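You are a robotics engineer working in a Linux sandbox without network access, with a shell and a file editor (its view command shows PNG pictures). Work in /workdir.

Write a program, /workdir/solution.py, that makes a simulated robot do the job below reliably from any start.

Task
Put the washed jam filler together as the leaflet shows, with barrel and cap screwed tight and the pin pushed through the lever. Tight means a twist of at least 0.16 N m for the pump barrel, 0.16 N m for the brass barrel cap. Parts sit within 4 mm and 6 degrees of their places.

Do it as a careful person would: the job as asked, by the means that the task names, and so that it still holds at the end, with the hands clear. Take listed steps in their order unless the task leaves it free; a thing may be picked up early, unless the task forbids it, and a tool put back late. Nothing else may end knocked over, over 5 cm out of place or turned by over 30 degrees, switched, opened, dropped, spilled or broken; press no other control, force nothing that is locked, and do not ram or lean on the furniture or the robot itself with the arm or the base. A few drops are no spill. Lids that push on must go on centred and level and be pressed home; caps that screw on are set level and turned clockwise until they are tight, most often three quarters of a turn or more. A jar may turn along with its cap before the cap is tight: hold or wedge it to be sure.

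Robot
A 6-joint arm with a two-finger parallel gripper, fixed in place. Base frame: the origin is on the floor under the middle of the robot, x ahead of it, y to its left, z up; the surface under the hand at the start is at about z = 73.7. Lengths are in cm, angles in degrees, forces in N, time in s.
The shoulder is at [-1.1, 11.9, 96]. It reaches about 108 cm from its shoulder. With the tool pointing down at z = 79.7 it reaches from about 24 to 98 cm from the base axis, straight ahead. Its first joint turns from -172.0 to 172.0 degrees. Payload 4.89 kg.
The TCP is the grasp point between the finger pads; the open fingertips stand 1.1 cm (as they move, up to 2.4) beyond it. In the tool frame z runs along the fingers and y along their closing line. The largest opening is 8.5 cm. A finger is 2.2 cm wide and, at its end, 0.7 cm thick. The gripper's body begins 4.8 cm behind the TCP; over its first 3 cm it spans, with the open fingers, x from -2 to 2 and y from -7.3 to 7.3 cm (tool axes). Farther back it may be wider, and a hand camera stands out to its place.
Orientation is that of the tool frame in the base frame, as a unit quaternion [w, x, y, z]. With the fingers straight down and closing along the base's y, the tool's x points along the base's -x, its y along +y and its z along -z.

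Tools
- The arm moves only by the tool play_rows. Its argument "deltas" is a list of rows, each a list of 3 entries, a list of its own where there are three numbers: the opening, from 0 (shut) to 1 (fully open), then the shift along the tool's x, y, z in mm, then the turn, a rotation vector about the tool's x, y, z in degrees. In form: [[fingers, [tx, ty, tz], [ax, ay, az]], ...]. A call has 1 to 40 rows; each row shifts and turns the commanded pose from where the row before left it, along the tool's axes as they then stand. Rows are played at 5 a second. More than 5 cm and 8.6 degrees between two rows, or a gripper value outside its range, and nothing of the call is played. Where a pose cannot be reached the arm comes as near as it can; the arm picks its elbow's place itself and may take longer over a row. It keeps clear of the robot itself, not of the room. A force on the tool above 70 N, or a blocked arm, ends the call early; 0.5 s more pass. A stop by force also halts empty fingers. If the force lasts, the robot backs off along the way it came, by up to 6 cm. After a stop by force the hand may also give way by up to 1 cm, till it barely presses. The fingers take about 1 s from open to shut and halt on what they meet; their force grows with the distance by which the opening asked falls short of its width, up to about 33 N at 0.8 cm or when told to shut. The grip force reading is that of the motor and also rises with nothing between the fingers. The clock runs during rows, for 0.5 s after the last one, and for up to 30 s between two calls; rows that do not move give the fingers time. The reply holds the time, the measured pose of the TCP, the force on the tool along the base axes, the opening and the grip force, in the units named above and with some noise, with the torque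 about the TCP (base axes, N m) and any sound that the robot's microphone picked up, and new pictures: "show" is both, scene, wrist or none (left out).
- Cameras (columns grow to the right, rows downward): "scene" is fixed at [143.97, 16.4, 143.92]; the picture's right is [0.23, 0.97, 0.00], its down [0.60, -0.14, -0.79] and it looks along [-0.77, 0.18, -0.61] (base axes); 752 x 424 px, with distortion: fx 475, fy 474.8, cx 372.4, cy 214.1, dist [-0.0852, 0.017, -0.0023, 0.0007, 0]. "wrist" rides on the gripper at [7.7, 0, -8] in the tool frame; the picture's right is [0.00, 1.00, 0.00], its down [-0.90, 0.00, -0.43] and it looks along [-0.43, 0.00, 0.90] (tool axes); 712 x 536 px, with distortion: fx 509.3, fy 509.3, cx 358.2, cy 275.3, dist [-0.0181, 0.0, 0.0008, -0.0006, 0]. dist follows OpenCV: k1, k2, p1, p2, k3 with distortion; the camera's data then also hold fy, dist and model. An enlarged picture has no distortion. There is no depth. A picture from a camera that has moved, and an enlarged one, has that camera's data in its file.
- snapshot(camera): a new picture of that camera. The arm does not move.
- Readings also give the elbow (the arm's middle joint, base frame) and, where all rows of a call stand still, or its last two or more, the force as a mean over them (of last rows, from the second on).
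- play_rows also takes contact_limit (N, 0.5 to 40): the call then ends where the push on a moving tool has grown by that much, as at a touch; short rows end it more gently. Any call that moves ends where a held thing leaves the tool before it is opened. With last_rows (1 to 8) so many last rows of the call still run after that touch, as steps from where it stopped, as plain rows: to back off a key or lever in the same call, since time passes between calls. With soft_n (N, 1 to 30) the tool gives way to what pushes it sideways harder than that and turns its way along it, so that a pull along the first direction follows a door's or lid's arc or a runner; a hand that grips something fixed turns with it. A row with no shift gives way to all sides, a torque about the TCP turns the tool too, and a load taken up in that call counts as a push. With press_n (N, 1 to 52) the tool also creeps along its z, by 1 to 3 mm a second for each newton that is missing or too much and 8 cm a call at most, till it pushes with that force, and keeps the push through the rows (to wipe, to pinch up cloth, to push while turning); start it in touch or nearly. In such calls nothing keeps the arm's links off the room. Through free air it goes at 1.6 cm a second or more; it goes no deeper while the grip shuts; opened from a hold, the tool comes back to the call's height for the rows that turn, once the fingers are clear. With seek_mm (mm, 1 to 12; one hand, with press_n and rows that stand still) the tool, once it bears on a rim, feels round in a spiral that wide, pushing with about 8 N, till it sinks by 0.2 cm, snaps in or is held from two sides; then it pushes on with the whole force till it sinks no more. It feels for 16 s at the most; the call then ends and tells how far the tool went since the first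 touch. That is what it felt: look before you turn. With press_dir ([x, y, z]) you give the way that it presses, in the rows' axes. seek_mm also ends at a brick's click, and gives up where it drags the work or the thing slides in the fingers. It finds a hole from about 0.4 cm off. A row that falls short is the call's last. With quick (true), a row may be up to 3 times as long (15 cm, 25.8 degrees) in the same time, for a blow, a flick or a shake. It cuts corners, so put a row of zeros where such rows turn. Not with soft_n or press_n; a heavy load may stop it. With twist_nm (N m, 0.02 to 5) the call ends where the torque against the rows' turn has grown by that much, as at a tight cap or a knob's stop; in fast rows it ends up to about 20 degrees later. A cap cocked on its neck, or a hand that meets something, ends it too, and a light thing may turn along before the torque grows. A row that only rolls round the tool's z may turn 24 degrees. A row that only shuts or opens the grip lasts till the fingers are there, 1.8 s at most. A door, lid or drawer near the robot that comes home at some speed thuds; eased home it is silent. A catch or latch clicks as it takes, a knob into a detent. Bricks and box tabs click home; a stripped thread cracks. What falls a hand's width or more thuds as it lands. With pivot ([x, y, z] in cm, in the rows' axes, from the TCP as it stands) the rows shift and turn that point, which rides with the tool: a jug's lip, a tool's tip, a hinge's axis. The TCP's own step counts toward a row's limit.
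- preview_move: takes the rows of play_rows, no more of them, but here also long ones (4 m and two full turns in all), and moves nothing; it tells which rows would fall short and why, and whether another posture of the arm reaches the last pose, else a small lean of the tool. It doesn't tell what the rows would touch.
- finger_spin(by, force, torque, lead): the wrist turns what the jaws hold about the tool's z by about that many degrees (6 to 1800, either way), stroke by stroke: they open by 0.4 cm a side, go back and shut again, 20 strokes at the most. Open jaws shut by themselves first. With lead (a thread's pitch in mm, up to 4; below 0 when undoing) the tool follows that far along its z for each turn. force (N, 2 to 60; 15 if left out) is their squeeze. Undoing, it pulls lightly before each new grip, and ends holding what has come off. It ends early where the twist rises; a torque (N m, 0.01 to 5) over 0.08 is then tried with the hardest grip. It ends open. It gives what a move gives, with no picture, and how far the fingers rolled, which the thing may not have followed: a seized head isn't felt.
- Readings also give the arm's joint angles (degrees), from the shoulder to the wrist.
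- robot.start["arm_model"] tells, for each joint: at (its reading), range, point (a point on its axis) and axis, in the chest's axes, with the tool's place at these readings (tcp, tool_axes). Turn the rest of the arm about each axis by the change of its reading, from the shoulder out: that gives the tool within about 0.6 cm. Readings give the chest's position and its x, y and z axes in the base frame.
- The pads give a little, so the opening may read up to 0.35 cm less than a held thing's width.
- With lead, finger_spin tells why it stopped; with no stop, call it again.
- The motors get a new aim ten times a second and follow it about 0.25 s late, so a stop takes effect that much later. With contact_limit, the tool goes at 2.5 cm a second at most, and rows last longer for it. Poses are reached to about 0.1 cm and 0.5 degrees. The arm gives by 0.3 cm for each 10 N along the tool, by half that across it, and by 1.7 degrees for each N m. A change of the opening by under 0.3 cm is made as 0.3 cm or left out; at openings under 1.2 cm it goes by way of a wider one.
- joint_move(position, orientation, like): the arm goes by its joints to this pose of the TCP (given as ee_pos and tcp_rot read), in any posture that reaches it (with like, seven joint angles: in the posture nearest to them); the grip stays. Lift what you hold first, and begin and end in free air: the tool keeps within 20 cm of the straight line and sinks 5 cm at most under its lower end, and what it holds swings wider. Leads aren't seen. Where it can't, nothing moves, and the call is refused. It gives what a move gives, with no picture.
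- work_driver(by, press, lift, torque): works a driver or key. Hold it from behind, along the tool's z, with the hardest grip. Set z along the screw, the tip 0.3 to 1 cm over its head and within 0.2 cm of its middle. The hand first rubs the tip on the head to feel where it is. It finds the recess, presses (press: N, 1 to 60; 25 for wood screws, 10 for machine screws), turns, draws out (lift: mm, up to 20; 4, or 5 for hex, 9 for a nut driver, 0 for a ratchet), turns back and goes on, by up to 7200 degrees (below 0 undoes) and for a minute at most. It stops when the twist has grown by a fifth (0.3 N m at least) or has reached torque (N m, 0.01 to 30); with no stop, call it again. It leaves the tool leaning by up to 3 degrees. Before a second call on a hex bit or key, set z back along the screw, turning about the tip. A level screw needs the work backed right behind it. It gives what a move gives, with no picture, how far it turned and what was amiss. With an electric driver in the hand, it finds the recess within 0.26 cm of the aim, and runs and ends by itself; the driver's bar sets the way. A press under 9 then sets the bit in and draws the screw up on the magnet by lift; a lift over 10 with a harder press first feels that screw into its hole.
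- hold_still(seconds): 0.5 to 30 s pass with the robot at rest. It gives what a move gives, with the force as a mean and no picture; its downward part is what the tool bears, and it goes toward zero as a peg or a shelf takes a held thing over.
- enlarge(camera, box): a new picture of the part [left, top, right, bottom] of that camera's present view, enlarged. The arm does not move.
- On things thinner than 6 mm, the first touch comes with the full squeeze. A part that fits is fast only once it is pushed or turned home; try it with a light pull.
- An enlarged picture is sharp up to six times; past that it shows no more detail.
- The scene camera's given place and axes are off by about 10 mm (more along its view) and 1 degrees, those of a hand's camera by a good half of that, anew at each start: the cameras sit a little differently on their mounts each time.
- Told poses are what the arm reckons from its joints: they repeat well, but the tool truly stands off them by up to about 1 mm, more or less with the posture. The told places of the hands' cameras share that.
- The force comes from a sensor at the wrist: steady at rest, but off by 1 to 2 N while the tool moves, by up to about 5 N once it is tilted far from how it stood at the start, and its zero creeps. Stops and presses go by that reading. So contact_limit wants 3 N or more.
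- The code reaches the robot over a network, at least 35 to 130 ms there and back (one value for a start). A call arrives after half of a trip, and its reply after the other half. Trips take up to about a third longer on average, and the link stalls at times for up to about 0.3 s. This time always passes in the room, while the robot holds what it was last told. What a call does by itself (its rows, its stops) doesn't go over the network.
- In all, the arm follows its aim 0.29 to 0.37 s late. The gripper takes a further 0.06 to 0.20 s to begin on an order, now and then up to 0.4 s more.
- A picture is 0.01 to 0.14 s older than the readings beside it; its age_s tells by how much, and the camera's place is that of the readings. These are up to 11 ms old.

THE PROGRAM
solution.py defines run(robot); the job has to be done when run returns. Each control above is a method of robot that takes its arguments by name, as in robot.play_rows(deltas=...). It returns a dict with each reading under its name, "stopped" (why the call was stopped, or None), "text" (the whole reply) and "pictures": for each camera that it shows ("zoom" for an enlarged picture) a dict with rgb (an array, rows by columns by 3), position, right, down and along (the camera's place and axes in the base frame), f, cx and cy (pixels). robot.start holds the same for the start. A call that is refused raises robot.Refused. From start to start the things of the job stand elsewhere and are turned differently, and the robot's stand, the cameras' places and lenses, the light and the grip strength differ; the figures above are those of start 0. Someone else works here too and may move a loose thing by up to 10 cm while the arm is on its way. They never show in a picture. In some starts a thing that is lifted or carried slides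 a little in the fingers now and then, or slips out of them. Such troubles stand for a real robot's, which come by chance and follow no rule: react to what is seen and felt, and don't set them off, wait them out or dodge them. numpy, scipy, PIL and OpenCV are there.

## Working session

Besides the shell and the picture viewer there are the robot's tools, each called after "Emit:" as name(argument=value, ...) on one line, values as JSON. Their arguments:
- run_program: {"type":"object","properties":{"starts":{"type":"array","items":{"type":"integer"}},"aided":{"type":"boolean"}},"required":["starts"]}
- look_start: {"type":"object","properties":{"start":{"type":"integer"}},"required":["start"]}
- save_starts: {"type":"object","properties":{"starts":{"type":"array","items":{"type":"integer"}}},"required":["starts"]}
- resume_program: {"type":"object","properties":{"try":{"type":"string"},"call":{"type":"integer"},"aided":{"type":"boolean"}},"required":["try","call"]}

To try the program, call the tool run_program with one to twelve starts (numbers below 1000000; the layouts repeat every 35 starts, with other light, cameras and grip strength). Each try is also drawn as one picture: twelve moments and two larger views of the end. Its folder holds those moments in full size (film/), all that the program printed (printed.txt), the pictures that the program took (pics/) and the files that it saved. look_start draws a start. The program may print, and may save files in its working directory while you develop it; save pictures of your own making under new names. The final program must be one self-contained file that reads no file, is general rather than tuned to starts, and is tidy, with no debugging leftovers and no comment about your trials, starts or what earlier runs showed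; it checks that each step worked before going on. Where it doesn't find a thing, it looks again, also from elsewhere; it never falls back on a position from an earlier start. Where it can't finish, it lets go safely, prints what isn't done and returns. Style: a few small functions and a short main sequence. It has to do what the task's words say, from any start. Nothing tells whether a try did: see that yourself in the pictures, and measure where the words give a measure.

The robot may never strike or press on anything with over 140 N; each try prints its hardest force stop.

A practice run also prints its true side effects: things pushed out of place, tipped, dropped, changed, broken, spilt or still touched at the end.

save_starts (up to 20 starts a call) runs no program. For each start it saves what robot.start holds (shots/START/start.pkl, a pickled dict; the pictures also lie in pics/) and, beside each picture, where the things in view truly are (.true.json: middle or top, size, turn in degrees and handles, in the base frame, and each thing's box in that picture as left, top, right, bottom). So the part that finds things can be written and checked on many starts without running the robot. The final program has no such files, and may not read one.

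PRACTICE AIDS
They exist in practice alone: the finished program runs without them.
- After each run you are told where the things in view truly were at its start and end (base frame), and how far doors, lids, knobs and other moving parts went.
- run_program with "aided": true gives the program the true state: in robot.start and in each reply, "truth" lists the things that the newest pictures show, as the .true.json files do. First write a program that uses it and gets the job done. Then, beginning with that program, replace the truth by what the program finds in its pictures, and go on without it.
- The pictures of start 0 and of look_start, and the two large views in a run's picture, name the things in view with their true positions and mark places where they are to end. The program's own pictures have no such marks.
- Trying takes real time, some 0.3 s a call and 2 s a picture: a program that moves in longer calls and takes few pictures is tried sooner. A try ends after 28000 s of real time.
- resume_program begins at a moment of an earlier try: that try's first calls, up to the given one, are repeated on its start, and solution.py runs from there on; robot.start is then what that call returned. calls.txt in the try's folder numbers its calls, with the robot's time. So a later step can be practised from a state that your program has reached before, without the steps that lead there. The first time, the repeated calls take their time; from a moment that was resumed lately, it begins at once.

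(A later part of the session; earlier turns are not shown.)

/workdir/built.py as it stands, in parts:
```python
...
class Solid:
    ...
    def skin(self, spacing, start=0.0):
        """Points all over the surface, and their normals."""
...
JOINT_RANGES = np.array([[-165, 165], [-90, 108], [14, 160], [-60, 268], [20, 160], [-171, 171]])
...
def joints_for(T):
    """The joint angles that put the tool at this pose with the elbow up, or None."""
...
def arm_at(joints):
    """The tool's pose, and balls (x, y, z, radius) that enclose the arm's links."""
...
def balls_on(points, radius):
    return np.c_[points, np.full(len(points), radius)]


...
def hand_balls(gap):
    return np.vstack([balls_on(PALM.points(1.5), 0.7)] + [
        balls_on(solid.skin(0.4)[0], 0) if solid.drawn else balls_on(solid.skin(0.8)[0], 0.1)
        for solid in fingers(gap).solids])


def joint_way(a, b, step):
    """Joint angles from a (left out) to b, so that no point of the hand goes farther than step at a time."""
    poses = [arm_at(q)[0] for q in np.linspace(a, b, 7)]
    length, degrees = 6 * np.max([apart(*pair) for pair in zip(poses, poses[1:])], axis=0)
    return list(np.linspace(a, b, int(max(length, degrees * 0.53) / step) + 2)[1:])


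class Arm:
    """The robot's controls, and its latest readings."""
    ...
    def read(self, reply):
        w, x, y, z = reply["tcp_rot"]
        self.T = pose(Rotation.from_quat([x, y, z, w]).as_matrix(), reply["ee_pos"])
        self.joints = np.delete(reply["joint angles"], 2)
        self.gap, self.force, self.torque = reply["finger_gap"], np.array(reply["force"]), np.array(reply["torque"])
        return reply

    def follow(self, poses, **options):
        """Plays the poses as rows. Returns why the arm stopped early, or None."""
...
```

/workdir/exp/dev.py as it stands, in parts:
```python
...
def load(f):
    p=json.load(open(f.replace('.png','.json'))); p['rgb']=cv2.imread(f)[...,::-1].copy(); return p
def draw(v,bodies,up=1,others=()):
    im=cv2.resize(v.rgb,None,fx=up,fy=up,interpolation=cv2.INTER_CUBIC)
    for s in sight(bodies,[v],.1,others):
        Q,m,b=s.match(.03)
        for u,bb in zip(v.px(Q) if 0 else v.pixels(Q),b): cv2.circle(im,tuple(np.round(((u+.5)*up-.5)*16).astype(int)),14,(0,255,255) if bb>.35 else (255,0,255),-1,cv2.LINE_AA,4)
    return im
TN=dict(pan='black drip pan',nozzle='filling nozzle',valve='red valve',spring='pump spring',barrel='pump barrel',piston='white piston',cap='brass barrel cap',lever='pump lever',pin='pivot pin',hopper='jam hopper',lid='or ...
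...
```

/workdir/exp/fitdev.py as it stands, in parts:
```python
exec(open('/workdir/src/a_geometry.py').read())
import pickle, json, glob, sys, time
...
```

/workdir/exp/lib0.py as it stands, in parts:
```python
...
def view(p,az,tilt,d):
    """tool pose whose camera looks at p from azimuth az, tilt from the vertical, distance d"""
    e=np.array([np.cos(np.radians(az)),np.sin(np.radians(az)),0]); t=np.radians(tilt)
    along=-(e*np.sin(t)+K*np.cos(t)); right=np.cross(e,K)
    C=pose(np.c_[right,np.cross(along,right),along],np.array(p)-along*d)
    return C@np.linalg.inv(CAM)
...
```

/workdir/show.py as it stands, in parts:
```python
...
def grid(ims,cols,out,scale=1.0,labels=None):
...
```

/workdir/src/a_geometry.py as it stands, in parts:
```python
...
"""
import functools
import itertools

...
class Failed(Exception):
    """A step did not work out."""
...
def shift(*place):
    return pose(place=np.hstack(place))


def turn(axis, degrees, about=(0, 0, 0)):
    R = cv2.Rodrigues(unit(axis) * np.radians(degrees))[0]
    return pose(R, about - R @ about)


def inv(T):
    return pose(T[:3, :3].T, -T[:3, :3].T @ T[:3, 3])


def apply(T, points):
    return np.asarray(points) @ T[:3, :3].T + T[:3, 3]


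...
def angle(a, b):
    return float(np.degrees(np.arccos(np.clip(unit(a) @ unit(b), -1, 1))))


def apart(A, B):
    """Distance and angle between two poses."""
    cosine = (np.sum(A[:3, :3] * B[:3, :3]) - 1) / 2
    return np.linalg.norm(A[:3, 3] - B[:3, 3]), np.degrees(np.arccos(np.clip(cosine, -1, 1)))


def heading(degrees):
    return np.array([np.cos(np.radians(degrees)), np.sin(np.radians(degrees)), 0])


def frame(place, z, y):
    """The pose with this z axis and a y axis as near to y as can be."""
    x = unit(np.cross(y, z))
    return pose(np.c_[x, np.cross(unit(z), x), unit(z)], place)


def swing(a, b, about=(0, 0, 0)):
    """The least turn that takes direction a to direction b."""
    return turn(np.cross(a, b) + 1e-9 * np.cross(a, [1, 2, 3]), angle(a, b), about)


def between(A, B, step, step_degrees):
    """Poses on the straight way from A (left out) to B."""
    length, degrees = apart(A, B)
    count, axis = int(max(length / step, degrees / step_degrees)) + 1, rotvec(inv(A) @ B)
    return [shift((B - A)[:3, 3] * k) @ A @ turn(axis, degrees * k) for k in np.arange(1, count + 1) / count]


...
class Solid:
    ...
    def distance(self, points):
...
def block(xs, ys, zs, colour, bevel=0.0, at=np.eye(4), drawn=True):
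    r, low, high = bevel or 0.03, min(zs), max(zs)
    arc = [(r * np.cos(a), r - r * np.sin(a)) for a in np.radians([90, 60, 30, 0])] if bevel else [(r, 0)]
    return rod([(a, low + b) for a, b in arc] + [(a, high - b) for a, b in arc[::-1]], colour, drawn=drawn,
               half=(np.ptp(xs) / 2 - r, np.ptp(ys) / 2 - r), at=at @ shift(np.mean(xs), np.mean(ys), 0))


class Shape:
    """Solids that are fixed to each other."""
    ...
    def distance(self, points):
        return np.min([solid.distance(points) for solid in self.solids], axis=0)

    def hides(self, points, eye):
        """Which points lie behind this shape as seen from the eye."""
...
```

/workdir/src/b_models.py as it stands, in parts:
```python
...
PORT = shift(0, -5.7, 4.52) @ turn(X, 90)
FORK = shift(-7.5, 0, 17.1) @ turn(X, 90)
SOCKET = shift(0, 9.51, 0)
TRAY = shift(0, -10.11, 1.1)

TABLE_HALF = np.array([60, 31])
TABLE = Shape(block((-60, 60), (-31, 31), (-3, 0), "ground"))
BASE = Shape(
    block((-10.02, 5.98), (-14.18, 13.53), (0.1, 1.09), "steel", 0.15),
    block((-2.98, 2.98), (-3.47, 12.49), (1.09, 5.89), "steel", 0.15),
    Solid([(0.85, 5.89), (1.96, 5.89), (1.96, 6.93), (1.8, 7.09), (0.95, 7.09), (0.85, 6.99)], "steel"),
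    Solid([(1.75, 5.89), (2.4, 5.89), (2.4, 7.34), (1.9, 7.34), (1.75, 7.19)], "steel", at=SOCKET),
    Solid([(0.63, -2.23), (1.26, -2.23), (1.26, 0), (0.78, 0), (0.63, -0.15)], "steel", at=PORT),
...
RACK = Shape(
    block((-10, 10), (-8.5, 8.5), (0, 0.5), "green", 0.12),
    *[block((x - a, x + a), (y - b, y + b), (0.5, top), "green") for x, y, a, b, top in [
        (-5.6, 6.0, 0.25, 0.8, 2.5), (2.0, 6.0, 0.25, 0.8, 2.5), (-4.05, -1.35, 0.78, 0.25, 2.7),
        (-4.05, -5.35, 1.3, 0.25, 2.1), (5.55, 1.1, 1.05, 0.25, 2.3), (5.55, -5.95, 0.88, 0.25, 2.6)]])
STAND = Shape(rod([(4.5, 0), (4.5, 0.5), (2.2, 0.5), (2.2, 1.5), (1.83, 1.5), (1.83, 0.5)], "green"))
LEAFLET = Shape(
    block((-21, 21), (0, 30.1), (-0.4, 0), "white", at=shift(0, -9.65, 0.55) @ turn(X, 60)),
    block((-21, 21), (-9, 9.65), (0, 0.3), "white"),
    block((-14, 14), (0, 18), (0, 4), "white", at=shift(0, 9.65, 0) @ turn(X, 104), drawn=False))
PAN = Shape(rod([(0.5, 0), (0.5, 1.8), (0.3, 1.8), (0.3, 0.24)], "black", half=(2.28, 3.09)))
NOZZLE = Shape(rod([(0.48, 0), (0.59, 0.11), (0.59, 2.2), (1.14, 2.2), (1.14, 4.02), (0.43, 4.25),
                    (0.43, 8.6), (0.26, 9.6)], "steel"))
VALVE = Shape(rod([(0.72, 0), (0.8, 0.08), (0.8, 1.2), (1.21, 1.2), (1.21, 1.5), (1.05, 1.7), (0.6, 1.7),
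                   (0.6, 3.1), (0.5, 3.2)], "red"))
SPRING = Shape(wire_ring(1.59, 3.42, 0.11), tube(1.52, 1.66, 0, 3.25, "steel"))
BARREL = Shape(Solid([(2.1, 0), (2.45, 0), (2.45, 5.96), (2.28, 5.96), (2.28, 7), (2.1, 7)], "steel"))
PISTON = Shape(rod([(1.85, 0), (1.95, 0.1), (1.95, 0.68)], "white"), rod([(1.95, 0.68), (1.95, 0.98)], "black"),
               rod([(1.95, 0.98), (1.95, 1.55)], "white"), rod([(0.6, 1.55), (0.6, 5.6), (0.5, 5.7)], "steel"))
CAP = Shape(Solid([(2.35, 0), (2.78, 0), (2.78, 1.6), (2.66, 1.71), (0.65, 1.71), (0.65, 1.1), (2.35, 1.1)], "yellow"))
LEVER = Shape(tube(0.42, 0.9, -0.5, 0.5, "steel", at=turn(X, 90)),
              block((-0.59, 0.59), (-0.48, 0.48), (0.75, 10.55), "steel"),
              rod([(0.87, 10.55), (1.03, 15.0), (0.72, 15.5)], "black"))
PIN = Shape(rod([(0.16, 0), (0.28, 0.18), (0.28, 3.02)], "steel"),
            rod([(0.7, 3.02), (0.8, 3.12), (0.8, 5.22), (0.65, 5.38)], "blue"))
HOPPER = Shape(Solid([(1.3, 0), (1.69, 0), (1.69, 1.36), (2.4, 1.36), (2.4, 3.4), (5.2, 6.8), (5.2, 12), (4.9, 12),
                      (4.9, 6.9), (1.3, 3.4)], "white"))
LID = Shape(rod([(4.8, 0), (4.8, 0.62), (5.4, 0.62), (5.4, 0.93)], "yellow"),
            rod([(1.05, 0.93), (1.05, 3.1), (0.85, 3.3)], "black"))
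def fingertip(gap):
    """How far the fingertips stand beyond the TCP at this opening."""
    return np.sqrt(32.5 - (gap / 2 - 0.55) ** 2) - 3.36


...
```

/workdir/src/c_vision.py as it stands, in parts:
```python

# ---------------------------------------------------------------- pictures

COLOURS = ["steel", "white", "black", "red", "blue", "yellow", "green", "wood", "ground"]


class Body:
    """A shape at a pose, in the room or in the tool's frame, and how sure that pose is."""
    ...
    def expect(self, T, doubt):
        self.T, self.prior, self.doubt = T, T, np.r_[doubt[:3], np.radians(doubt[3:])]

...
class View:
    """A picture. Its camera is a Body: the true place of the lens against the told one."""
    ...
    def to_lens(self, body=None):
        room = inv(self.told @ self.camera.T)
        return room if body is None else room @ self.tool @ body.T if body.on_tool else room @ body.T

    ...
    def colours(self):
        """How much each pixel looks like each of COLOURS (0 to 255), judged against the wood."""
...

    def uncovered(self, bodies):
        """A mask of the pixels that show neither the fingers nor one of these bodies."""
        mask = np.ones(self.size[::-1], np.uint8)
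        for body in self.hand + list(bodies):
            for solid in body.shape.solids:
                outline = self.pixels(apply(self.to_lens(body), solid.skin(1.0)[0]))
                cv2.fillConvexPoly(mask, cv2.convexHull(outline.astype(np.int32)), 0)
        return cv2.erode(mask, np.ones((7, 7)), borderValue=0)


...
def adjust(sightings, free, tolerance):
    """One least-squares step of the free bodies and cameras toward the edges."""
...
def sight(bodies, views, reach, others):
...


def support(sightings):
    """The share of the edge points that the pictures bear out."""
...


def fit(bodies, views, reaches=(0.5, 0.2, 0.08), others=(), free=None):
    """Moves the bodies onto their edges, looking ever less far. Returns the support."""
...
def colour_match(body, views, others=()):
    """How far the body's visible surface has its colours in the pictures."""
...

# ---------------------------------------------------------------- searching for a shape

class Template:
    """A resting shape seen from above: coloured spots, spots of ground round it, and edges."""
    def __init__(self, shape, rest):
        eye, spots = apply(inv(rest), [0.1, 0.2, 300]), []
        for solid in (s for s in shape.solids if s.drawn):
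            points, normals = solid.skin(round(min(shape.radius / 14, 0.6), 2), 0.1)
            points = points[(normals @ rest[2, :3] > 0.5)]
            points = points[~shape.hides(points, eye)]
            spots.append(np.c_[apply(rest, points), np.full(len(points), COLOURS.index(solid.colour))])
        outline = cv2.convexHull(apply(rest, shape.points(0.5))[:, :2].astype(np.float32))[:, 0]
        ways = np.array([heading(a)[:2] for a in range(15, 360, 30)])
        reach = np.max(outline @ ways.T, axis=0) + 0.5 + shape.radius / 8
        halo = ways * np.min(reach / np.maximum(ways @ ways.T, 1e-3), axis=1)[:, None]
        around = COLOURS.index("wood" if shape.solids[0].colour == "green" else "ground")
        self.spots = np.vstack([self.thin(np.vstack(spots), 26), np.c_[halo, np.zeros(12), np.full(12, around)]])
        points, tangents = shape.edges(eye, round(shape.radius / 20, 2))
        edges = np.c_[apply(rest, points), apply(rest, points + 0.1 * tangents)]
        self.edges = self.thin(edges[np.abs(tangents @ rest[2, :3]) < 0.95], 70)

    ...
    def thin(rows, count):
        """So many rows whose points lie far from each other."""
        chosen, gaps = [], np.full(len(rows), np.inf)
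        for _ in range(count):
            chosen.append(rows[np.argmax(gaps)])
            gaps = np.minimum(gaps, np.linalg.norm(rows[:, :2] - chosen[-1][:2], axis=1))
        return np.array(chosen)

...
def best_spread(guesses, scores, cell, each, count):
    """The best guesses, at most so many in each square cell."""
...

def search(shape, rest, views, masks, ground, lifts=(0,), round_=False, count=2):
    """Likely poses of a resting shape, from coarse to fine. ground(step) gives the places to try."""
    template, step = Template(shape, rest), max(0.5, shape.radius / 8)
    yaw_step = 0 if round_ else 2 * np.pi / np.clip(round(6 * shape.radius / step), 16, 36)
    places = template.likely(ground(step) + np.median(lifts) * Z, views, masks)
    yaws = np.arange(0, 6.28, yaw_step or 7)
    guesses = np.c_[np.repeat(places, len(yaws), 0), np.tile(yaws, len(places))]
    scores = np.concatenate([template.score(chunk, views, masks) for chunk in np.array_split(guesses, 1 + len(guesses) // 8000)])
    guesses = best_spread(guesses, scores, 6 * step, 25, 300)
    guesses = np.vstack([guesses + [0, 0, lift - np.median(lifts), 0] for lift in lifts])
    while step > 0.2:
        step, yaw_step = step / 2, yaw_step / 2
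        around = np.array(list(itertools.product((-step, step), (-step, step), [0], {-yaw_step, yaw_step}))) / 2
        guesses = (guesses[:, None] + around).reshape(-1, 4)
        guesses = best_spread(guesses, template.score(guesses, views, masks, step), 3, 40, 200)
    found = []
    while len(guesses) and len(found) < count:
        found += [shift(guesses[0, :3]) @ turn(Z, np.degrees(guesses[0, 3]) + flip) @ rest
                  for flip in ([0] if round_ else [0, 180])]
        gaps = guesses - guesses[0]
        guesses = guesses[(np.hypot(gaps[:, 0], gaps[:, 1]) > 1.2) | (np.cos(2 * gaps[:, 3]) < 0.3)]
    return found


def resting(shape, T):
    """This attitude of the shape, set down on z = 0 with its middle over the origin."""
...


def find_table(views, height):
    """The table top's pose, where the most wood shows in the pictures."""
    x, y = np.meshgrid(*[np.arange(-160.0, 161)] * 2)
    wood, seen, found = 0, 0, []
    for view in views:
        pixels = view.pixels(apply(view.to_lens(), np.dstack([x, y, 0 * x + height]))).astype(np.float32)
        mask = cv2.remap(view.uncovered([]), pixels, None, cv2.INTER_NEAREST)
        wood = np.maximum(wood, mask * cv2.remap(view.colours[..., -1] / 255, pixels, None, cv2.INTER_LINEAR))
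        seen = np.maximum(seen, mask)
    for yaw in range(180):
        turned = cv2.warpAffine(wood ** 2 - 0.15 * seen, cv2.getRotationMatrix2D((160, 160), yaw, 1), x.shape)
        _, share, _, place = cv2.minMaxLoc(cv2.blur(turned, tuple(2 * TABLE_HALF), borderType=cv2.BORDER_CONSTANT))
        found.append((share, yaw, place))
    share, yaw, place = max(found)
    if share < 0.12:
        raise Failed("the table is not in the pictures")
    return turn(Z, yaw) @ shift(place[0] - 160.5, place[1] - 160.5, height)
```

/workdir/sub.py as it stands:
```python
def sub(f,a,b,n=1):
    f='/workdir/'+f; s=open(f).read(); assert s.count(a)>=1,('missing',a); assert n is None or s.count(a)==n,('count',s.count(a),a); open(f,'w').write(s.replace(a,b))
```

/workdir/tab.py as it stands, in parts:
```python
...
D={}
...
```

```bash
cd /workdir && cat > src/e_parts.py <<'E'


# ---------------------------------------------------------------- how things lie, are held and go in

UPRIGHT, LYING, FLAT, UPSIDE_DOWN = np.eye(4), turn(Y, 90), turn(X, 90), turn(Y, 180)
ROUND, TWO_FOLD = range(0, 360, 15), (0, 180)
Grip = collections.namedtuple("Grip", "T width cost")


def pinches(points, width, bites, pitches, rolls=(0,), cost=0.0):
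    """Grips in a part's frame. Pitch 0 comes from its top end; the fingertips pass the point by the bite."""
    return [Grip(turn(Z, roll) @ shift(point) @ turn(Y, 180 + pitch) @ shift(0, 0, bite - fingertip(width)),
                 width, cost + 0.4 * rank + 1.5 * (bites[0] - bite))
            for rank, point in enumerate(points) for bite in bites for pitch in pitches for roll in rolls]


def along(*heights):
    return [height * Z for height in heights]


def both_ways(*pitches):
    return sorted({sign * pitch for pitch in pitches for sign in (-1, 1)})


class Thing:
    """Something on the table: the attitudes it is usually found in, and how high over the table."""

    def __init__(self, name, shape, usual=(UPRIGHT,), lifts=(0,), symmetry=(0,), unusual=()):
        self.name, self.shape, self.lifts, self.symmetry = name, shape, lifts, symmetry
        self.usual = [resting(shape, T) for T in usual]
        self.rests = self.usual + [resting(shape, T) for T in unusual]
        lean = 6 if max(lifts) > 1 else 0.15
        self.doubt = (0.5, 0.5, 0.03 + max(lifts) / 2, lean, lean, 5)


class Part(Thing):
    """A part of the filler: its seat on the base, the way out of that seat, and its grips."""

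    def __init__(self, name, shape, seat, out, grips, symmetry=ROUND, **more):
        super().__init__(name, shape, symmetry=symmetry, **more)
        self.seat, self.out, self.grips = seat, np.array(out, float), grips


FROM_TOP = both_ways(0, 12, 25)
FROM_SIDE = both_ways(50, 65, 78, 90, 102, 115, 130)
ON_RACK = (0, 0.6, 1.4)

base = Thing("base", BASE, lifts=(-0.6, 0.6))
leaflet = Thing("leaflet", LEAFLET)
rack = Thing("drying rack", RACK)
stand = Thing("hopper stand", STAND, symmetry=ROUND)
table = Thing("table", TABLE)

pan = Part("drip pan", PAN, TRAY, 0.4 * Z, pinches(along(1.2), 5.56, [0.6, 0.35], FROM_TOP),
           symmetry=TWO_FOLD, unusual=[UPSIDE_DOWN, FLAT, LYING])
nozzle = Part("nozzle", NOZZLE, PORT @ shift(0, 0, -2.2), -2.2 * Y,
              pinches(along(5.6, 6.6, 7.6), 0.86, [0.75, 0.45], FROM_SIDE)
              + pinches(along(3.7), 2.28, [0.75, 0.45], FROM_SIDE, cost=1), usual=[LYING], lifts=ON_RACK)
valve = Part("valve", VALVE, shift(0, 0, 5.88), 1.2 * Z, pinches(along(2.5), 1.2, [0.6, 0.3], FROM_TOP),
             unusual=[turn(Y, 110), turn(Y, 70)])
spring = Part("spring", SPRING, shift(0, 0, 7.08), 2 * Z, pinches(along(2.2), 3.35, [0.9], FROM_TOP), unusual=[LYING])
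barrel = Part("barrel", BARREL, shift(0, 0, 5.9), 4.8 * Z,
              pinches(along(5), 4.9, [0.9], [0]) + pinches(along(4), 4.9, [1.3], both_ways(35, 45, 55)),
              usual=[LYING], unusual=[UPRIGHT, UPSIDE_DOWN])
piston = Part("piston", PISTON, shift(0, 0, 10.62), 2.3 * Z, pinches(along(4.4), 1.2, [1], FROM_TOP), unusual=[LYING])
cap = Part("cap", CAP, shift(0, 0, 11.8), 4.6 * Z, pinches(along(0.9), 5.56, [0.6], [0]), unusual=[UPSIDE_DOWN, LYING])
lever = Part("lever", LEVER, shift(FORK[:3, 3]) @ LYING, 2.2 * Z,
             pinches(along(6.2, 4.6, 7.8, 9.2, 3.2), 0.96, [0.55, 0.3], FROM_SIDE)
             + pinches(along(4.4, 3.4), 1.18, [0.4, 0.2], FROM_SIDE, rolls=[90]),
             symmetry=TWO_FOLD, usual=[LYING, FLAT], lifts=ON_RACK)
pin = Part("pin", PIN, FORK @ shift(0, 0, -1.87), -3.05 * Y, pinches(along(4.5), 1.6, [0.55, 0.3], FROM_SIDE),
           usual=[LYING], lifts=ON_RACK)
hopper = Part("hopper", HOPPER, SOCKET @ shift(0, 0, 5.98), 1.4 * Z,
              pinches([(0, 5, 10.8), (0, -5, 10.8)], 0.42, [1.2], both_ways(0, 15, 30)),
              usual=[UPRIGHT, turn(Y, 63)], lifts=(0, 0.5), unusual=[LYING, UPSIDE_DOWN])
lid = Part("lid", LID, SOCKET @ shift(0, 0, 17.36), 0.7 * Z, pinches(along(2.2), 2.1, [0.9, 0.6], FROM_TOP))
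THINGS = [leaflet, rack, hopper, stand, lid, cap, pan, valve, lever, pin, piston, barrel, nozzle, spring]
E
cat > src/f_bench.py <<'E'


# ---------------------------------------------------------------- what stands where

class Bench:
    """Keeps track of the things on the table, and takes the arm about between them."""

    def __init__(self, arm):
        self.arm, self.bodies, self.held = arm, {}, None
        self.camera = Body(None, np.eye(4), (0.6, 0.6, 0.6, 0.4, 0.4, 0.4))
        self.mount = inv(arm.T) @ View(arm.robot.start["pictures"]["wrist"], self.camera, arm.T, arm.gap).told

    def others(self, *things):
        return [body for thing, body in self.bodies.items() if thing not in (table, *things)]

    # Moving

    def gaps(self, joints, opening, bodies, load=None):
        """How far the arm, the hand and its load stay from each solid that is near."""
        T, links = arm_at(joints)
        hand = hand_balls(round(opening, 1))
        if load is not None:
            hand = np.vstack([hand, balls_on(apply(load.T, load.shape.points(0.7)), 0)])
        balls, gaps = np.vstack([np.c_[apply(T, hand[:, :3]), hand[:, 3]], links]), [3.0]
        for body in bodies:
            near = balls[np.linalg.norm(balls[:, :3] - body.middle, axis=1) - balls[:, 3] < body.shape.radius + 3]
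            points = apply(inv(body.T), near[:, :3])
            for solid in body.shape.solids if len(near) else ():
                close = np.linalg.norm(points - solid.middle, axis=1) - near[:, 3] < solid.radius + 3
                if close.any():
                    gaps.append(np.min(solid.distance(points[close]) - near[close, 3]))
        return np.array(gaps)

    def room(self, joints):
        return self.gaps(joints, self.arm.gap, self.bodies.values(), self.held).min()

    def route(self, goal):
        """Joint angles to pass on the lowest clear way to the goal."""
        start, rise = self.arm.joints, np.array([0, -1, 0, -1, 0, 0])
        ends = [(q, self.room(q) - 0.1) for q in (start, goal)]

        @functools.cache
        def clear(a, b):
            way = joint_way(a, b, 2.0)
            return all(self.room(q) >= min(2.5, *(room + 0.2 * np.abs(q - end).max() for end, room in ends))
                       for q in way[2::4] + way[::4] + way[1::2])

        random = np.random.default_rng(0)
        lifts = sorted(itertools.product((0, 3, 7, 12, 18, 26, 36), repeat=2), key=sum)
        ways = [[start + a * rise, goal + b * rise] for a, b in lifts]
        ways += [[start + a * rise, (start + goal) / 2 + 20 * rise + random.normal(0, 15, 6), goal + b * rise]
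                 for a, b in lifts * 3]
        for way in ways:
            way = [start, *np.clip(way, *(JOINT_RANGES + [-3, 3]).T), goal]
            if all(clear(tuple(a), tuple(b)) for a, b in zip(way, way[1:])):
                return way
        raise Failed("there is no clear way for the arm")

    def travel(self, goal):
        joints = joints_for(goal)
        if joints is None:
            raise Failed("a pose is out of reach")
        way = self.route(joints)
        poses = [arm_at(q)[0] for a, b in zip(way, way[1:]) for q in joint_way(a, b, 3.0 if self.held else 4.0)]
        stopped = self.arm.follow(poses + [goal])
        if stopped or apart(self.arm.T, goal)[0] > 1:
            raise Failed(f"the arm did not arrive ({stopped})")

    # Looking

    def look(self):
        picture = self.arm.picture("wrist")
        return View(picture, self.camera, self.arm.T, self.arm.gap)

    def viewpoint(self, point, distance, tilt, earlier=(), screens=()):
        """A clear pose near the present one that shows the point from a new side."""
        sides, options = [view.told[:3, 3] - point for view in earlier], []
        for azimuth, lean, farther in itertools.product(range(0, 360, 20), range(8, 60, 8), (1, 1.2, 1.45, 1.8)):
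            side = heading(azimuth) * np.sin(np.radians(lean)) + Z * np.cos(np.radians(lean))
            T = frame(point + side * distance * farther, -side, -heading(azimuth)) @ inv(self.mount)
            joints = joints_for(T)
            if joints is not None:
                cost = abs(lean - tilt) / 16 + 3 * farther + np.abs(joints - self.arm.joints).max() / 90
                options.append((cost + abs(joints[5]) / 200 + sum(max(0, 45 - angle(side, s)) / 8 for s in sides), joints, T))
        for _, joints, T in sorted(options, key=lambda option: option[0]):
            eye = (T @ self.mount)[:3, 3]
            if self.room(joints) > 2 and not any(
                    body.shape.hides(apply(inv(body.T), [point]), apply(inv(body.T), eye))[0] for body in screens):
                return T
        return None

    def views_of(self, point, count, distance=22, screens=()):
        views = []
        for _ in range(count):
            T = self.viewpoint(point, distance, 32, views, screens)
            if T is not None:
                self.travel(T)
                views.append(self.look())
        return views

    def sweep(self, tilt):
        """Pictures of the whole table."""
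        spots = [(x * side, 14 * side, 0) for side in (1, -1) for x in (-42, -21, 0, 21, 42)]
        spots = apply(self.bodies[table].T, spots)
        views = []
        for spot in np.roll(spots, -np.argmin(np.linalg.norm(spots - self.arm.T[:3, 3], axis=1)), 0):
            T = self.viewpoint(spot, 44, tilt)
            if T is not None:
                self.travel(T)
                views.append(self.look())
        return views

    def ground(self, step):
        """Places all over the table."""
        x, y = np.meshgrid(*[np.arange(1 - half, half - 1, step) for half in TABLE_HALF])
        return apply(self.bodies[table].T, np.c_[x.ravel(), y.ravel(), np.zeros(x.size)])

    def find(self, thing, views, rests):
        """The thing's likeliest pose in the pictures, and how well it fits them."""
        others = self.others(thing)
        masks = [view.uncovered(self.others(thing, rack, stand)) for view in views]
        found = [(0, None)]
        for rest in rests:
            round_ = thing.symmetry is ROUND and abs(rest[2, 2]) > 0.99
            for T in search(thing.shape, rest, views, masks, self.ground, thing.lifts, round_):
                body = Body(thing.shape, T, thing.doubt)
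                fit([body], views, (0.4 + thing.shape.radius / 20, 0.4, 0.15), others)
                found.append((likeness(body, views, others), body))
        return max(found, key=lambda entry: entry[0])

    def calibrate_on_fingers(self, views):
        """A first estimate of how the camera sits, from the fingers, which all pictures have in common."""
        blend = copy.copy(views[0])
        blend.__dict__.pop("slopes", None)
        blend.rgb = np.mean([view.rgb for view in views], axis=0).astype(np.uint8)
        tries = []
        for x, y in itertools.product((-0.6, 0, 0.6), (-0.7, 0, 0.7)):
            self.camera.T = shift(x, y, 0)
            tries.append((fit(blend.hand, [blend], (0.8, 0.4, 0.15, 0.06), free=[self.camera]), self.camera.T))
        self.camera.T = max(tries, key=lambda entry: entry[0])[1]
        return blend

    def calibrate_on_base(self, views, blend):
        """Fits the camera's seat and the base's pose to each other."""
        body, hand = self.bodies[base], blend.hand[0]
        hand.expect(np.eye(4), (0.06, 0.06, 0.06, 0.15, 0.15, 0.15))
        body.expect(upright(body.T), (1, 1, 1, 0.03, 0.03, 3))
        for reach in (0.5, 0.25, 0.12, 0.08):
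            sightings = sight([body], views, reach, self.others()) + sight([hand], [blend], reach, ())
            for share in (0.5, 0.35, 0.25, 0.18, 0.18):
                adjust(sightings, [body, self.camera, hand], reach * share)
        self.bodies[table].T[2, 3] = body.T[2, 3]

    def take_stock(self, views):
        """Finds the table, the base and then the other things, the most striking ones first."""
        blend = self.calibrate_on_fingers(views)
        self.bodies = {table: Body(TABLE, find_table(views, TABLE_HEIGHT))}
        score, self.bodies[base] = self.find(base, views, base.usual)
        if score < RECOGNISED:
            raise Failed("the base was not found")
        self.calibrate_on_base(views, blend)
        for thing in THINGS:
            score, body = self.find(thing, views, thing.usual)
            if score > RECOGNISED:
                self.bodies[thing] = body
        return blend

    def survey(self):
        scene = View(self.arm.robot.start["pictures"]["scene"], Body(None, np.eye(4)), self.arm.T, self.arm.gap)
        self.bodies = {table: Body(UNSEEN, find_table([scene], TABLE_HEIGHT))}
        blend = self.take_stock(self.sweep(8))
        middle = apply(self.bodies[base].T, [-2, 0, 7])
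        self.calibrate_on_base(self.views_of(middle, 5, 28, self.others(base)), blend)
E
python3 - <<'E'
from sub import sub
sub('src/a_geometry.py','import functools\n','import collections\nimport copy\nimport functools\n')
sub('src/a_geometry.py','def between(','''def upright(T):
    return swing(T[:3, 2], Z, T[:3, 3]) @ T


def between(''')
sub('src/b_models.py','TABLE_HALF = np.array([60, 31])\n','TABLE_HALF, TABLE_HEIGHT = np.array([60, 31]), 73.7\nUNSEEN = Shape(block((-58, 58), (-29, 29), (-3, 27.5), "wood"))  # the table with whatever may stand on it\n')
sub('src/b_models.py','(-3, 0), "ground"','(-3, 0), "wood"')
sub('src/c_vision.py','''

# ---------------------------------------------------------------- searching''','''

def likeness(body, views, others=()):
    """From 0 to 1, how much the pictures look as if the body were there."""
    return support(sight([body], views, 0.1, others)) * min(1, 0.25 + 1.5 * colour_match(body, views, others))


# ---------------------------------------------------------------- searching''')
sub('src/c_vision.py','"wood", "ground"]\n','"wood", "ground"]\nRECOGNISED = 0.38  # the least likeness at which a thing counts as seen\n')
sub('src/c_vision.py','round_=False, count=2','round_=False, count=4')
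E
cat > exp/d1.py <<'E'
exec(open('exp/dev.py').read())
MOUNT = shift(7.67, -0.01, -7.945) @ turn(Y, -25.47) @ turn(Z, 90)
NAME={v:k for k,v in globals().items() if isinstance(v,Thing)}
def bench_for(s):
    class R: start=pickle.load(open(f'shots/{s}/start.pkl','rb'))
    return Bench(Arm(R))
f0=Bench.find; l0=likeness; LL=[]
def likeness(b,v,o=()):
    r=l0(b,v,o); LL.append((r,b)); return r
def find(self,thing,views,rests):
    t=time.time(); LL.clear(); sc,b=f0(self,thing,views,rests); n=NAME[thing]; tr=D[s].get(TN[n])
    far=max([r for r,x in LL if np.linalg.norm(x.middle-b.middle)>3]+[0]); near=max([r for r,x in LL if angle(x.T[:3,2],b.T[:3,2])>20 or (thing.symmetry is not ROUND and 20<apart(x.T,b.T)[1]<(160 if len(thing.symmetry)>1 else 200))]+[0])
    print(f'{n} {sc:.2f}/{near:.2f}/{far:.2f} e{np.linalg.norm(b.middle-tr["centre"]) if tr else -1:.1f} {time.time()-t:.0f}s',end=' | '); return sc,b
Bench.find=find
for s in map(int,sys.argv[1:]):
    t0=time.time(); pics=pickle.load(open(f'runs/007_start{s}/survey.pkl','rb'))[2]; B=bench_for(s); print('\nSTART',s)
    views=[View(p,B.camera,None,8.5) for p in pics[:-1]]
    for v in views: v.tool=v.told@inv(MOUNT)
    B.take_stock(views); print(time.time()-t0)
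    pickle.dump({NAME[k]:b.T for k,b in B.bodies.items()},open(f'/tmp/stock{s}.pkl','wb'))
    grid([draw(v,B.others(),1,B.others()) for v in views[1:4]+views[5:8]],3,f'v/d{s}.png',.8)
E
export OMP_NUM_THREADS=1 OPENBLAS_NUM_THREADS=1; (python3 exp/d1.py 15 0 1 3 > /tmp/a.txt 2>&1 &  python3 exp/d1.py 12 7 9 14 > /tmp/b.txt 2>&1; wait); cat /tmp/a.txt /tmp/b.txt
```

```text
START 15
base 0.75/0.28/0.00 e0.1 5s | leaflet 0.51/0.36/0.39 e4.5 1s | rack 0.80/0.68/0.00 e-1.0 2s | hopper 0.83/0.26/0.26 e0.3 2s | stand 0.10/0.00/0.10 e21.8 1s | lid 0.90/0.00/0.00 e0.4 1s | cap 0.83/0.00/0.05 e0.4 1s | pan 0.73/0.00/0.00 e0.3 1s | valve 0.75/0.00/0.06 e0.4 1s | lever 0.77/0.45/0.33 e0.3 3s | pin 0.69/0.34/0.34 e0.4 1s | piston 0.75/0.00/0.24 e0.4 1s | barrel 0.66/0.59/0.32 e0.3 1s | nozzle 0.49/0.30/0.30 e0.5 1s | spring 0.19/0.00/0.18 e18.2 1s | 24.7623074054718

START 0
base 0.68/0.25/0.00 e0.2 4s | leaflet 0.18/0.15/0.15 e60.6 2s | rack 0.73/0.67/0.00 e-1.0 2s | hopper 0.76/0.32/0.32 e0.2 1s | stand 0.93/0.00/0.26 e-1.0 1s | lid 0.92/0.00/0.09 e0.2 1s | cap 0.90/0.00/0.00 e0.2 1s | pan 0.51/0.00/0.00 e0.3 1s | valve 0.57/0.00/0.07 e0.3 0s | lever 0.63/0.60/0.00 e0.4 3s | pin 0.24/0.24/0.00 e31.3 1s | piston 0.69/0.00/0.23 e0.2 1s | barrel 0.59/0.47/0.21 e0.2 1s | nozzle 0.56/0.33/0.33 e0.3 1s | spring 0.15/0.00/0.09 e72.1 1s | 22.943305730819702

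START 1
base 0.81/0.30/0.00 e0.1 5s | leaflet 0.75/0.47/0.00 e-1.0 2s | rack 0.75/0.64/0.34 e0.1 1s | hopper 0.83/0.20/0.20 e0.2 2s | stand 0.15/0.00/0.11 e-1.0 1s | lid 0.90/0.00/0.17 e0.2 1s | cap 0.87/0.00/0.00 e0.2 0s | pan 0.77/0.39/0.00 e0.2 1s | valve 0.79/0.00/0.02 e0.2 0s | lever 0.82/0.63/0.00 e0.1 2s | pin 0.68/0.60/0.60 e0.2 1s | piston 0.77/0.00/0.24 e0.2 0s | barrel 0.30/0.29/0.22 e82.8 1s | nozzle 0.42/0.38/0.40 e53.3 1s | spring 0.18/0.00/0.12 e65.9 1s | 19.896003246307373

START 3
base 0.70/0.29/0.00 e0.3 4s | leaflet 0.83/0.55/0.00 e-1.0 2s | rack 0.73/0.63/0.00 e-1.0 2s | hopper 0.73/0.33/0.33 e0.2 2s | stand 0.91/0.00/0.15 e-1.0 1s | lid 0.87/0.00/0.14 e0.2 1s | cap 0.83/0.00/0.00 e0.2 0s | pan 0.87/0.51/0.00 e0.1 1s | valve 0.72/0.00/0.07 e0.1 0s | lever 0.69/0.55/0.00 e0.4 3s | pin 0.79/0.17/0.00 e0.4 1s | piston 0.75/0.00/0.33 e0.2 1s | barrel 0.56/0.52/0.21 e0.1 1s | nozzle 0.65/0.34/0.34 e0.5 1s | spring 0.84/0.00/0.22 e0.2 0s | 20.72848629951477

START 12
base 0.76/0.27/0.00 e0.2 6s | leaflet 0.22/0.16/0.16 e-1.0 2s | rack 0.73/0.64/0.00 e-1.0 2s | hopper 0.83/0.24/0.24 e0.4 2s | stand 0.92/0.00/0.11 e0.4 1s | lid 0.91/0.00/0.00 e0.4 1s | cap 0.77/0.00/0.00 e0.3 0s | pan 0.65/0.00/0.00 e0.3 1s | valve 0.82/0.00/0.03 e0.3 0s | lever 0.69/0.65/0.00 e0.6 2s | pin 0.13/0.10/0.00 e9.1 1s | piston 0.69/0.00/0.17 e0.4 1s | barrel 0.61/0.49/0.00 e0.3 1s | nozzle 0.36/0.28/0.25 e54.4 1s | spring 0.16/0.00/0.15 e68.7 1s | 22.830166339874268

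START 7
base 0.75/0.28/0.31 e0.2 5s | leaflet 0.32/0.19/0.28 e5.9 1s | rack 0.69/0.59/0.00 e-1.0 2s | hopper 0.75/0.19/0.19 e0.5 1s | stand 0.92/0.00/0.04 e0.5 1s | lid 0.91/0.00/0.00 e0.6 1s | cap 0.82/0.00/0.00 e0.5 1s | pan 0.56/0.00/0.00 e0.4 1s | valve 0.63/0.00/0.03 e0.4 0s | lever 0.60/0.45/0.00 e0.5 3s | pin 0.28/0.26/0.26 e11.0 1s | piston 0.74/0.00/0.18 e0.5 1s | barrel 0.58/0.45/0.32 e0.4 1s | nozzle 0.32/0.30/0.30 e63.3 1s | spring 0.15/0.00/0.14 e69.3 1s | 22.210248947143555

START 9
base 0.68/0.29/0.00 e0.4 5s | leaflet 0.55/0.42/0.00 e-1.0 2s | rack 0.67/0.57/0.00 e-1.0 2s | hopper 0.80/0.25/0.25 e0.4 2s | stand 0.12/0.00/0.10 e-1.0 1s | lid 0.92/0.00/0.00 e0.4 1s | cap 0.69/0.00/0.02 e0.4 1s | pan 0.43/0.22/0.22 e0.5 1s | valve 0.75/0.00/0.05 e0.4 0s | lever 0.70/0.58/0.00 e0.5 3s | pin 0.56/0.31/0.31 e0.5 1s | piston 0.77/0.00/0.28 e0.3 1s | barrel 0.64/0.51/0.22 e0.4 1s | nozzle 0.52/0.33/0.33 e0.5 1s | spring 0.23/0.00/0.23 e79.6 0s | 24.06111788749695

START 14
base 0.34/0.18/0.00 e1.2 4s | Traceback (most recent call last):
  File "/workdir/exp/d1.py", line 19, in <module>
    B.take_stock(views); print(time.time()-t0)
    ~~~~~~~~~~~~^^^^^^^
  File "/workdir/built.py", line 997, in take_stock
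    raise Failed("the base was not found")
Failed: the base was not found
```

```bash
cd /workdir && python3 - <<'E'
from sub import sub
s=open('src/c_vision.py').read(); i=s.index('def find_table')
s=s[:i]+'''def plan_of(views, masks, height):
    """Maps of a level plane, a cm to the pixel: how far any picture shows bare ground there, and where one looks."""
    x, y = np.meshgrid(*[np.arange(-160.0, 161)] * 2)
    bare, seen = 0, 0
    for view, mask in zip(views, masks):
        pixels = view.pixels(apply(view.to_lens(), np.dstack([x, y, 0 * x + height]))).astype(np.float32)
        mask = cv2.remap(mask, pixels, None, cv2.INTER_NEAREST)
        bare = np.maximum(bare, mask * cv2.remap(view.colours[..., -1] / 255, pixels, None, cv2.INTER_LINEAR))
        seen = np.maximum(seen, mask)
    return bare ** 2, seen


def best_rectangle(plan, size, height, border=0):
    """The pose of a rectangle that has the most of the map inside, and the least in a border round it."""
    found = []
    for yaw in range(180):
        turned = cv2.warpAffine(plan, cv2.getRotationMatrix2D((160, 160), yaw, 1), plan.shape)
        inner, outer = (cv2.boxFilter(turned, -1, tuple(np.add(size, 2 * more)), normalize=False) for more in (0, border))
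        _, score, _, place = cv2.minMaxLoc(3 * inner - 2 * outer)
        found.append((score, yaw, place))
    _, yaw, place = max(found)
    return turn(Z, yaw) @ shift(place[0] - 160.5, place[1] - 160.5, height)


def find_table(views, height):
    bare, seen = plan_of(views, [view.uncovered([]) for view in views], height)
    return best_rectangle(bare - 0.15 * seen, 2 * TABLE_HALF, height)
'''
open('src/c_vision.py','w').write(s)
sub('src/c_vision.py','''    def uncovered(self, bodies):
        """A mask of the pixels that show neither the fingers nor one of these bodies."""
        mask = np.ones(self.size[::-1], np.uint8)
        for body in self.hand + list(bodies):
            for solid in body.shape.solids:
                outline = self.pixels(apply(self.to_lens(body), solid.skin(1.0)[0]))
                cv2.fillConvexPoly(mask, cv2.convexHull(outline.astype(np.int32)), 0)
        return cv2.erode(mask, np.ones((7, 7)), borderValue=0)
''','''    def covered(self, bodies):
        """A mask of the pixels that these bodies take up."""
        mask = np.zeros(self.size[::-1], np.uint8)
        for body in bodies:
            for solid in body.shape.solids:
                outline = self.pixels(apply(self.to_lens(body), solid.skin(1.0)[0]))
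                cv2.fillConvexPoly(mask, cv2.convexHull(outline.astype(np.int32)), 1)
        return mask

    def uncovered(self, bodies):
        """A mask of the pixels that show neither the fingers nor one of these bodies."""
        return cv2.erode(1 - self.covered(self.hand + bodies), np.ones((7, 7)), borderValue=0)
''')
sub('src/c_vision.py','''            points = points[(normals @ rest[2, :3] > 0.5)]
            points = points[~shape.hides(points, eye)]''','''            points = points[(normals @ rest[2, :3] > -0.1) & ~shape.hides(points + 0.05 * normals, eye)]''')
sub('src/c_vision.py','np.linalg.norm(rows[:, :2] - chosen[-1][:2], axis=1)','np.linalg.norm(rows[:, :3] - chosen[-1][:3], axis=1)')
sub('src/c_vision.py','''            points, normals = solid.skin(round(min(shape.radius / 14, 0.6), 2), 0.1)
            points = points[''','''            points, normals = solid.skin(round(min(shape.radius / 14, 0.6), 2), 0.1)
            points = (points - 0.15 * normals)[''')
sub('src/c_vision.py','''    guesses = np.vstack([guesses + [0, 0, lift - np.median(lifts), 0] for lift in lifts])
    while step > 0.2:
        step, yaw_step = step / 2, yaw_step / 2
        around = np.array(list(itertools.product((-step, step), (-step, step), [0], {-yaw_step, yaw_step}))) / 2
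        guesses = (guesses[:, None] + around).reshape(-1, 4)
        guesses = best_spread(guesses, template.score(guesses, views, masks, step), 3, 40, 200)''','''    cell = np.array([step, step, np.ptp(lifts), yaw_step])
    while cell[0] > 0.2:
        cell /= 2
        guesses = (guesses[:, None] + list(itertools.product(*[{-size / 2, size / 2} for size in cell]))).reshape(-1, 4)
        guesses = best_spread(guesses, template.score(guesses, views, masks, cell[0]), 3, 40, 300)''')
sub('src/c_vision.py','6 * step, 25, 300)','6 * step, 3 if round_ else 20, 400)')
sub('src/e_parts.py','lifts=(-0.6, 0.6))','lifts=(-1.5, 1.5))')
sub('src/e_parts.py','ON_RACK = (0, 0.6, 1.4)','ON_RACK = (-0.2, 1.6)')
sub('src/e_parts.py','6 if max(lifts) > 1 else','6 if lifts is ON_RACK else')
sub('src/e_parts.py','ON_RACK = (-0.2, 1.6)\n','')
sub('src/e_parts.py','Grip = ','ON_RACK = (-0.2, 1.6)\nGrip = ')
s=open('src/f_bench.py').read(); i=s.index('    def find(self'); j=s.index('    def calibrate_on_fingers')
s=s[:i]+'''    def masks(self, thing, views):
        """Where the pictures show the table top with no other known thing in front."""
        return [view.uncovered(self.others(thing, rack, stand)) * view.covered([self.bodies[table]]) for view in views]

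    def best_fit(self, thing, poses, views):
        """Fits the thing from each of these poses. Returns the best likeness and its body."""
        others, found = self.others(thing), [(0, None)]
        for T in poses:
            body = Body(thing.shape, T, thing.doubt)
            fit([body], views, (0.4 + thing.shape.radius / 20, 0.4, 0.15), others)
            found.append((likeness(body, views, others), body))
        return max(found, key=lambda entry: entry[0])

    def find(self, thing, views, rests):
        masks, poses = self.masks(thing, views), []
        for rest in rests:
            round_ = thing.symmetry is ROUND and abs(rest[2, 2]) > 0.99
            poses += search(thing.shape, rest, views, masks, self.ground, thing.lifts, round_)
        return self.best_fit(thing, poses, views)

    def find_leaflet(self, views):
        """The leaflet stands where the largest patch of the table is covered."""
        height = self.bodies[table].T[2, 3]
        bare, seen = plan_of(views, self.masks(leaflet, views), height)
        T = best_rectangle(0.4 * seen - bare, (42, 20), height, border=2)
        return self.best_fit(leaflet, [T @ turn(Z, flip) @ shift(x, 0, 0) for flip in TWO_FOLD for x in (-3, 0, 3)], views)

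'''+s[j:]
open('src/f_bench.py','w').write(s)
sub('src/f_bench.py','''        self.calibrate_on_base(views, blend)
        for thing in THINGS:
            score, body = self.find(thing, views, thing.usual)''','''        self.bodies[table].T[2, 3] = self.bodies[base].T[2, 3]
        for thing in THINGS:
            score, body = self.find_leaflet(views) if thing is leaflet else self.find(thing, views, thing.usual)''')
sub('exp/d1.py','f0=Bench.find;','f0=Bench.best_fit;'); sub('exp/d1.py','Bench.find=find','Bench.best_fit=find'); sub('exp/d1.py',' {time.time()-t:.0f}s','')
E
cat > d1.sh <<'E'
export OMP_NUM_THREADS=1 OPENBLAS_NUM_THREADS=1; (python3 exp/d1.py 15 0 1 3 > /tmp/a.txt 2>&1 &  python3 exp/d1.py 12 7 9 14 > /tmp/b.txt 2>&1; wait); cat /tmp/a.txt /tmp/b.txt
E
sh d1.sh
```

```text
START 15
base 0.75/0.28/0.00 e0.1 | leaflet 0.83/0.22/0.14 e0.5 | rack 0.79/0.68/0.09 e-1.0 | hopper 0.84/0.19/0.19 e0.1 | stand 0.18/0.00/0.10 e19.5 | lid 0.91/0.00/0.10 e0.1 | cap 0.83/0.00/0.06 e0.1 | pan 0.71/0.30/0.00 e0.2 | valve 0.75/0.00/0.06 e0.1 | lever 0.76/0.47/0.34 e0.2 | pin 0.71/0.41/0.04 e0.1 | piston 0.78/0.00/0.21 e0.1 | barrel 0.68/0.59/0.00 e0.1 | nozzle 0.47/0.31/0.26 e0.2 | spring 0.85/0.00/0.12 e0.2 | 27.444984674453735

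START 0
base 0.68/0.25/0.00 e0.2 | leaflet 0.79/0.53/0.39 e0.4 | rack 0.75/0.69/0.00 e-1.0 | hopper 0.76/0.16/0.09 e0.1 | stand 0.91/0.00/0.20 e-1.0 | lid 0.90/0.00/0.00 e0.2 | cap 0.90/0.00/0.00 e0.2 | pan 0.34/0.00/0.00 e0.7 | valve 0.58/0.00/0.03 e0.2 | lever 0.63/0.61/0.26 e0.2 | pin 0.60/0.16/0.16 e0.2 | piston 0.72/0.00/0.31 e0.3 | barrel 0.60/0.46/0.41 e0.1 | nozzle 0.54/0.33/0.33 e0.3 | spring 0.80/0.00/0.26 e0.2 | 22.805514812469482

START 1
base 0.81/0.30/0.17 e0.1 | leaflet 0.91/0.59/0.00 e-1.0 | rack 0.76/0.64/0.34 e0.1 | hopper 0.83/0.20/0.20 e0.1 | stand 0.15/0.00/0.09 e-1.0 | lid 0.92/0.00/0.19 e0.1 | cap 0.88/0.00/0.00 e0.2 | pan 0.79/0.38/0.00 e0.2 | valve 0.79/0.00/0.02 e0.1 | lever 0.81/0.63/0.60 e0.2 | pin 0.67/0.46/0.46 e0.1 | piston 0.78/0.00/0.23 e0.1 | barrel 0.75/0.55/0.14 e0.1 | nozzle 0.40/0.34/0.27 e52.5 | spring 0.80/0.00/0.14 e0.2 | 20.319636583328247

START 3
base 0.70/0.30/0.00 e0.3 | leaflet 0.77/0.56/0.40 e-1.0 | rack 0.68/0.58/0.00 e-1.0 | hopper 0.66/0.15/0.12 e0.2 | stand 0.78/0.00/0.12 e-1.0 | lid 0.74/0.00/0.14 e0.2 | cap 0.78/0.00/0.00 e0.3 | pan 0.61/0.35/0.00 e1.1 | valve 0.62/0.00/0.06 e0.2 | lever 0.65/0.60/0.43 e0.5 | pin 0.78/0.15/0.00 e0.3 | piston 0.77/0.00/0.25 e0.2 | barrel 0.59/0.55/0.00 e0.3 | nozzle 0.65/0.33/0.33 e0.5 | spring 0.83/0.00/0.07 e0.2 | 21.961615562438965

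START 12
base 0.76/0.27/0.27 e0.2 | leaflet 0.85/0.57/0.59 e-1.0 | rack 0.69/0.58/0.00 e-1.0 | hopper 0.81/0.14/0.14 e0.2 | stand 0.93/0.00/0.14 e0.3 | lid 0.92/0.00/0.11 e0.3 | cap 0.85/0.00/0.00 e0.3 | pan 0.69/0.00/0.00 e0.3 | valve 0.81/0.00/0.03 e0.3 | lever 0.70/0.70/0.00 e0.4 | pin 0.58/0.44/0.44 e0.4 | piston 0.70/0.00/0.23 e0.3 | barrel 0.67/0.53/0.00 e0.3 | nozzle 0.39/0.31/0.35 e0.4 | spring 0.81/0.00/0.15 e0.3 | 23.844156742095947

START 7
base 0.75/0.28/0.31 e0.2 | leaflet 0.74/0.37/0.41 e0.5 | rack 0.71/0.59/0.07 e-1.0 | hopper 0.76/0.20/0.20 e0.2 | stand 0.89/0.00/0.12 e0.3 | lid 0.91/0.00/0.03 e0.3 | cap 0.75/0.00/0.00 e0.3 | pan 0.55/0.00/0.00 e0.4 | valve 0.63/0.00/0.02 e0.4 | lever 0.62/0.47/0.00 e0.4 | pin 0.63/0.35/0.35 e0.4 | piston 0.77/0.00/0.27 e0.4 | barrel 0.58/0.49/0.00 e0.3 | nozzle 0.49/0.32/0.23 e0.4 | spring 0.80/0.00/0.13 e0.4 | 26.273146629333496

START 9
base 0.67/0.29/0.26 e0.5 | leaflet 0.69/0.57/0.47 e-1.0 | rack 0.29/0.28/0.00 e-1.0 | hopper 0.74/0.22/0.22 e0.4 | stand 0.15/0.00/0.14 e-1.0 | lid 0.79/0.00/0.05 e0.5 | cap 0.67/0.00/0.00 e0.5 | pan 0.23/0.00/0.00 e0.7 | valve 0.75/0.00/0.06 e0.5 | lever 0.74/0.69/0.34 e0.6 | pin 0.51/0.38/0.08 e0.6 | piston 0.69/0.00/0.30 e0.4 | barrel 0.63/0.51/0.46 e0.5 | nozzle 0.47/0.43/0.43 e0.6 | spring 0.75/0.00/0.22 e0.5 | 24.6573805809021

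START 14
base 0.70/0.26/0.00 e0.5 | leaflet 0.68/0.64/0.49 e0.3 | rack 0.68/0.61/0.00 e-1.0 | hopper 0.60/0.17/0.12 e0.4 | stand 0.84/0.00/0.19 e-1.0 | lid 0.77/0.00/0.05 e0.5 | cap 0.82/0.00/0.05 e0.4 | pan 0.49/0.29/0.00 e0.4 | valve 0.73/0.00/0.04 e0.5 | lever 0.72/0.64/0.00 e0.4 | pin 0.59/0.31/0.00 e0.8 | piston 0.71/0.00/0.28 e0.5 | barrel 0.53/0.47/0.00 e0.4 | nozzle 0.38/0.26/0.31 e0.3 | spring 0.79/0.00/0.13 e0.3 | 24.439921379089355
```

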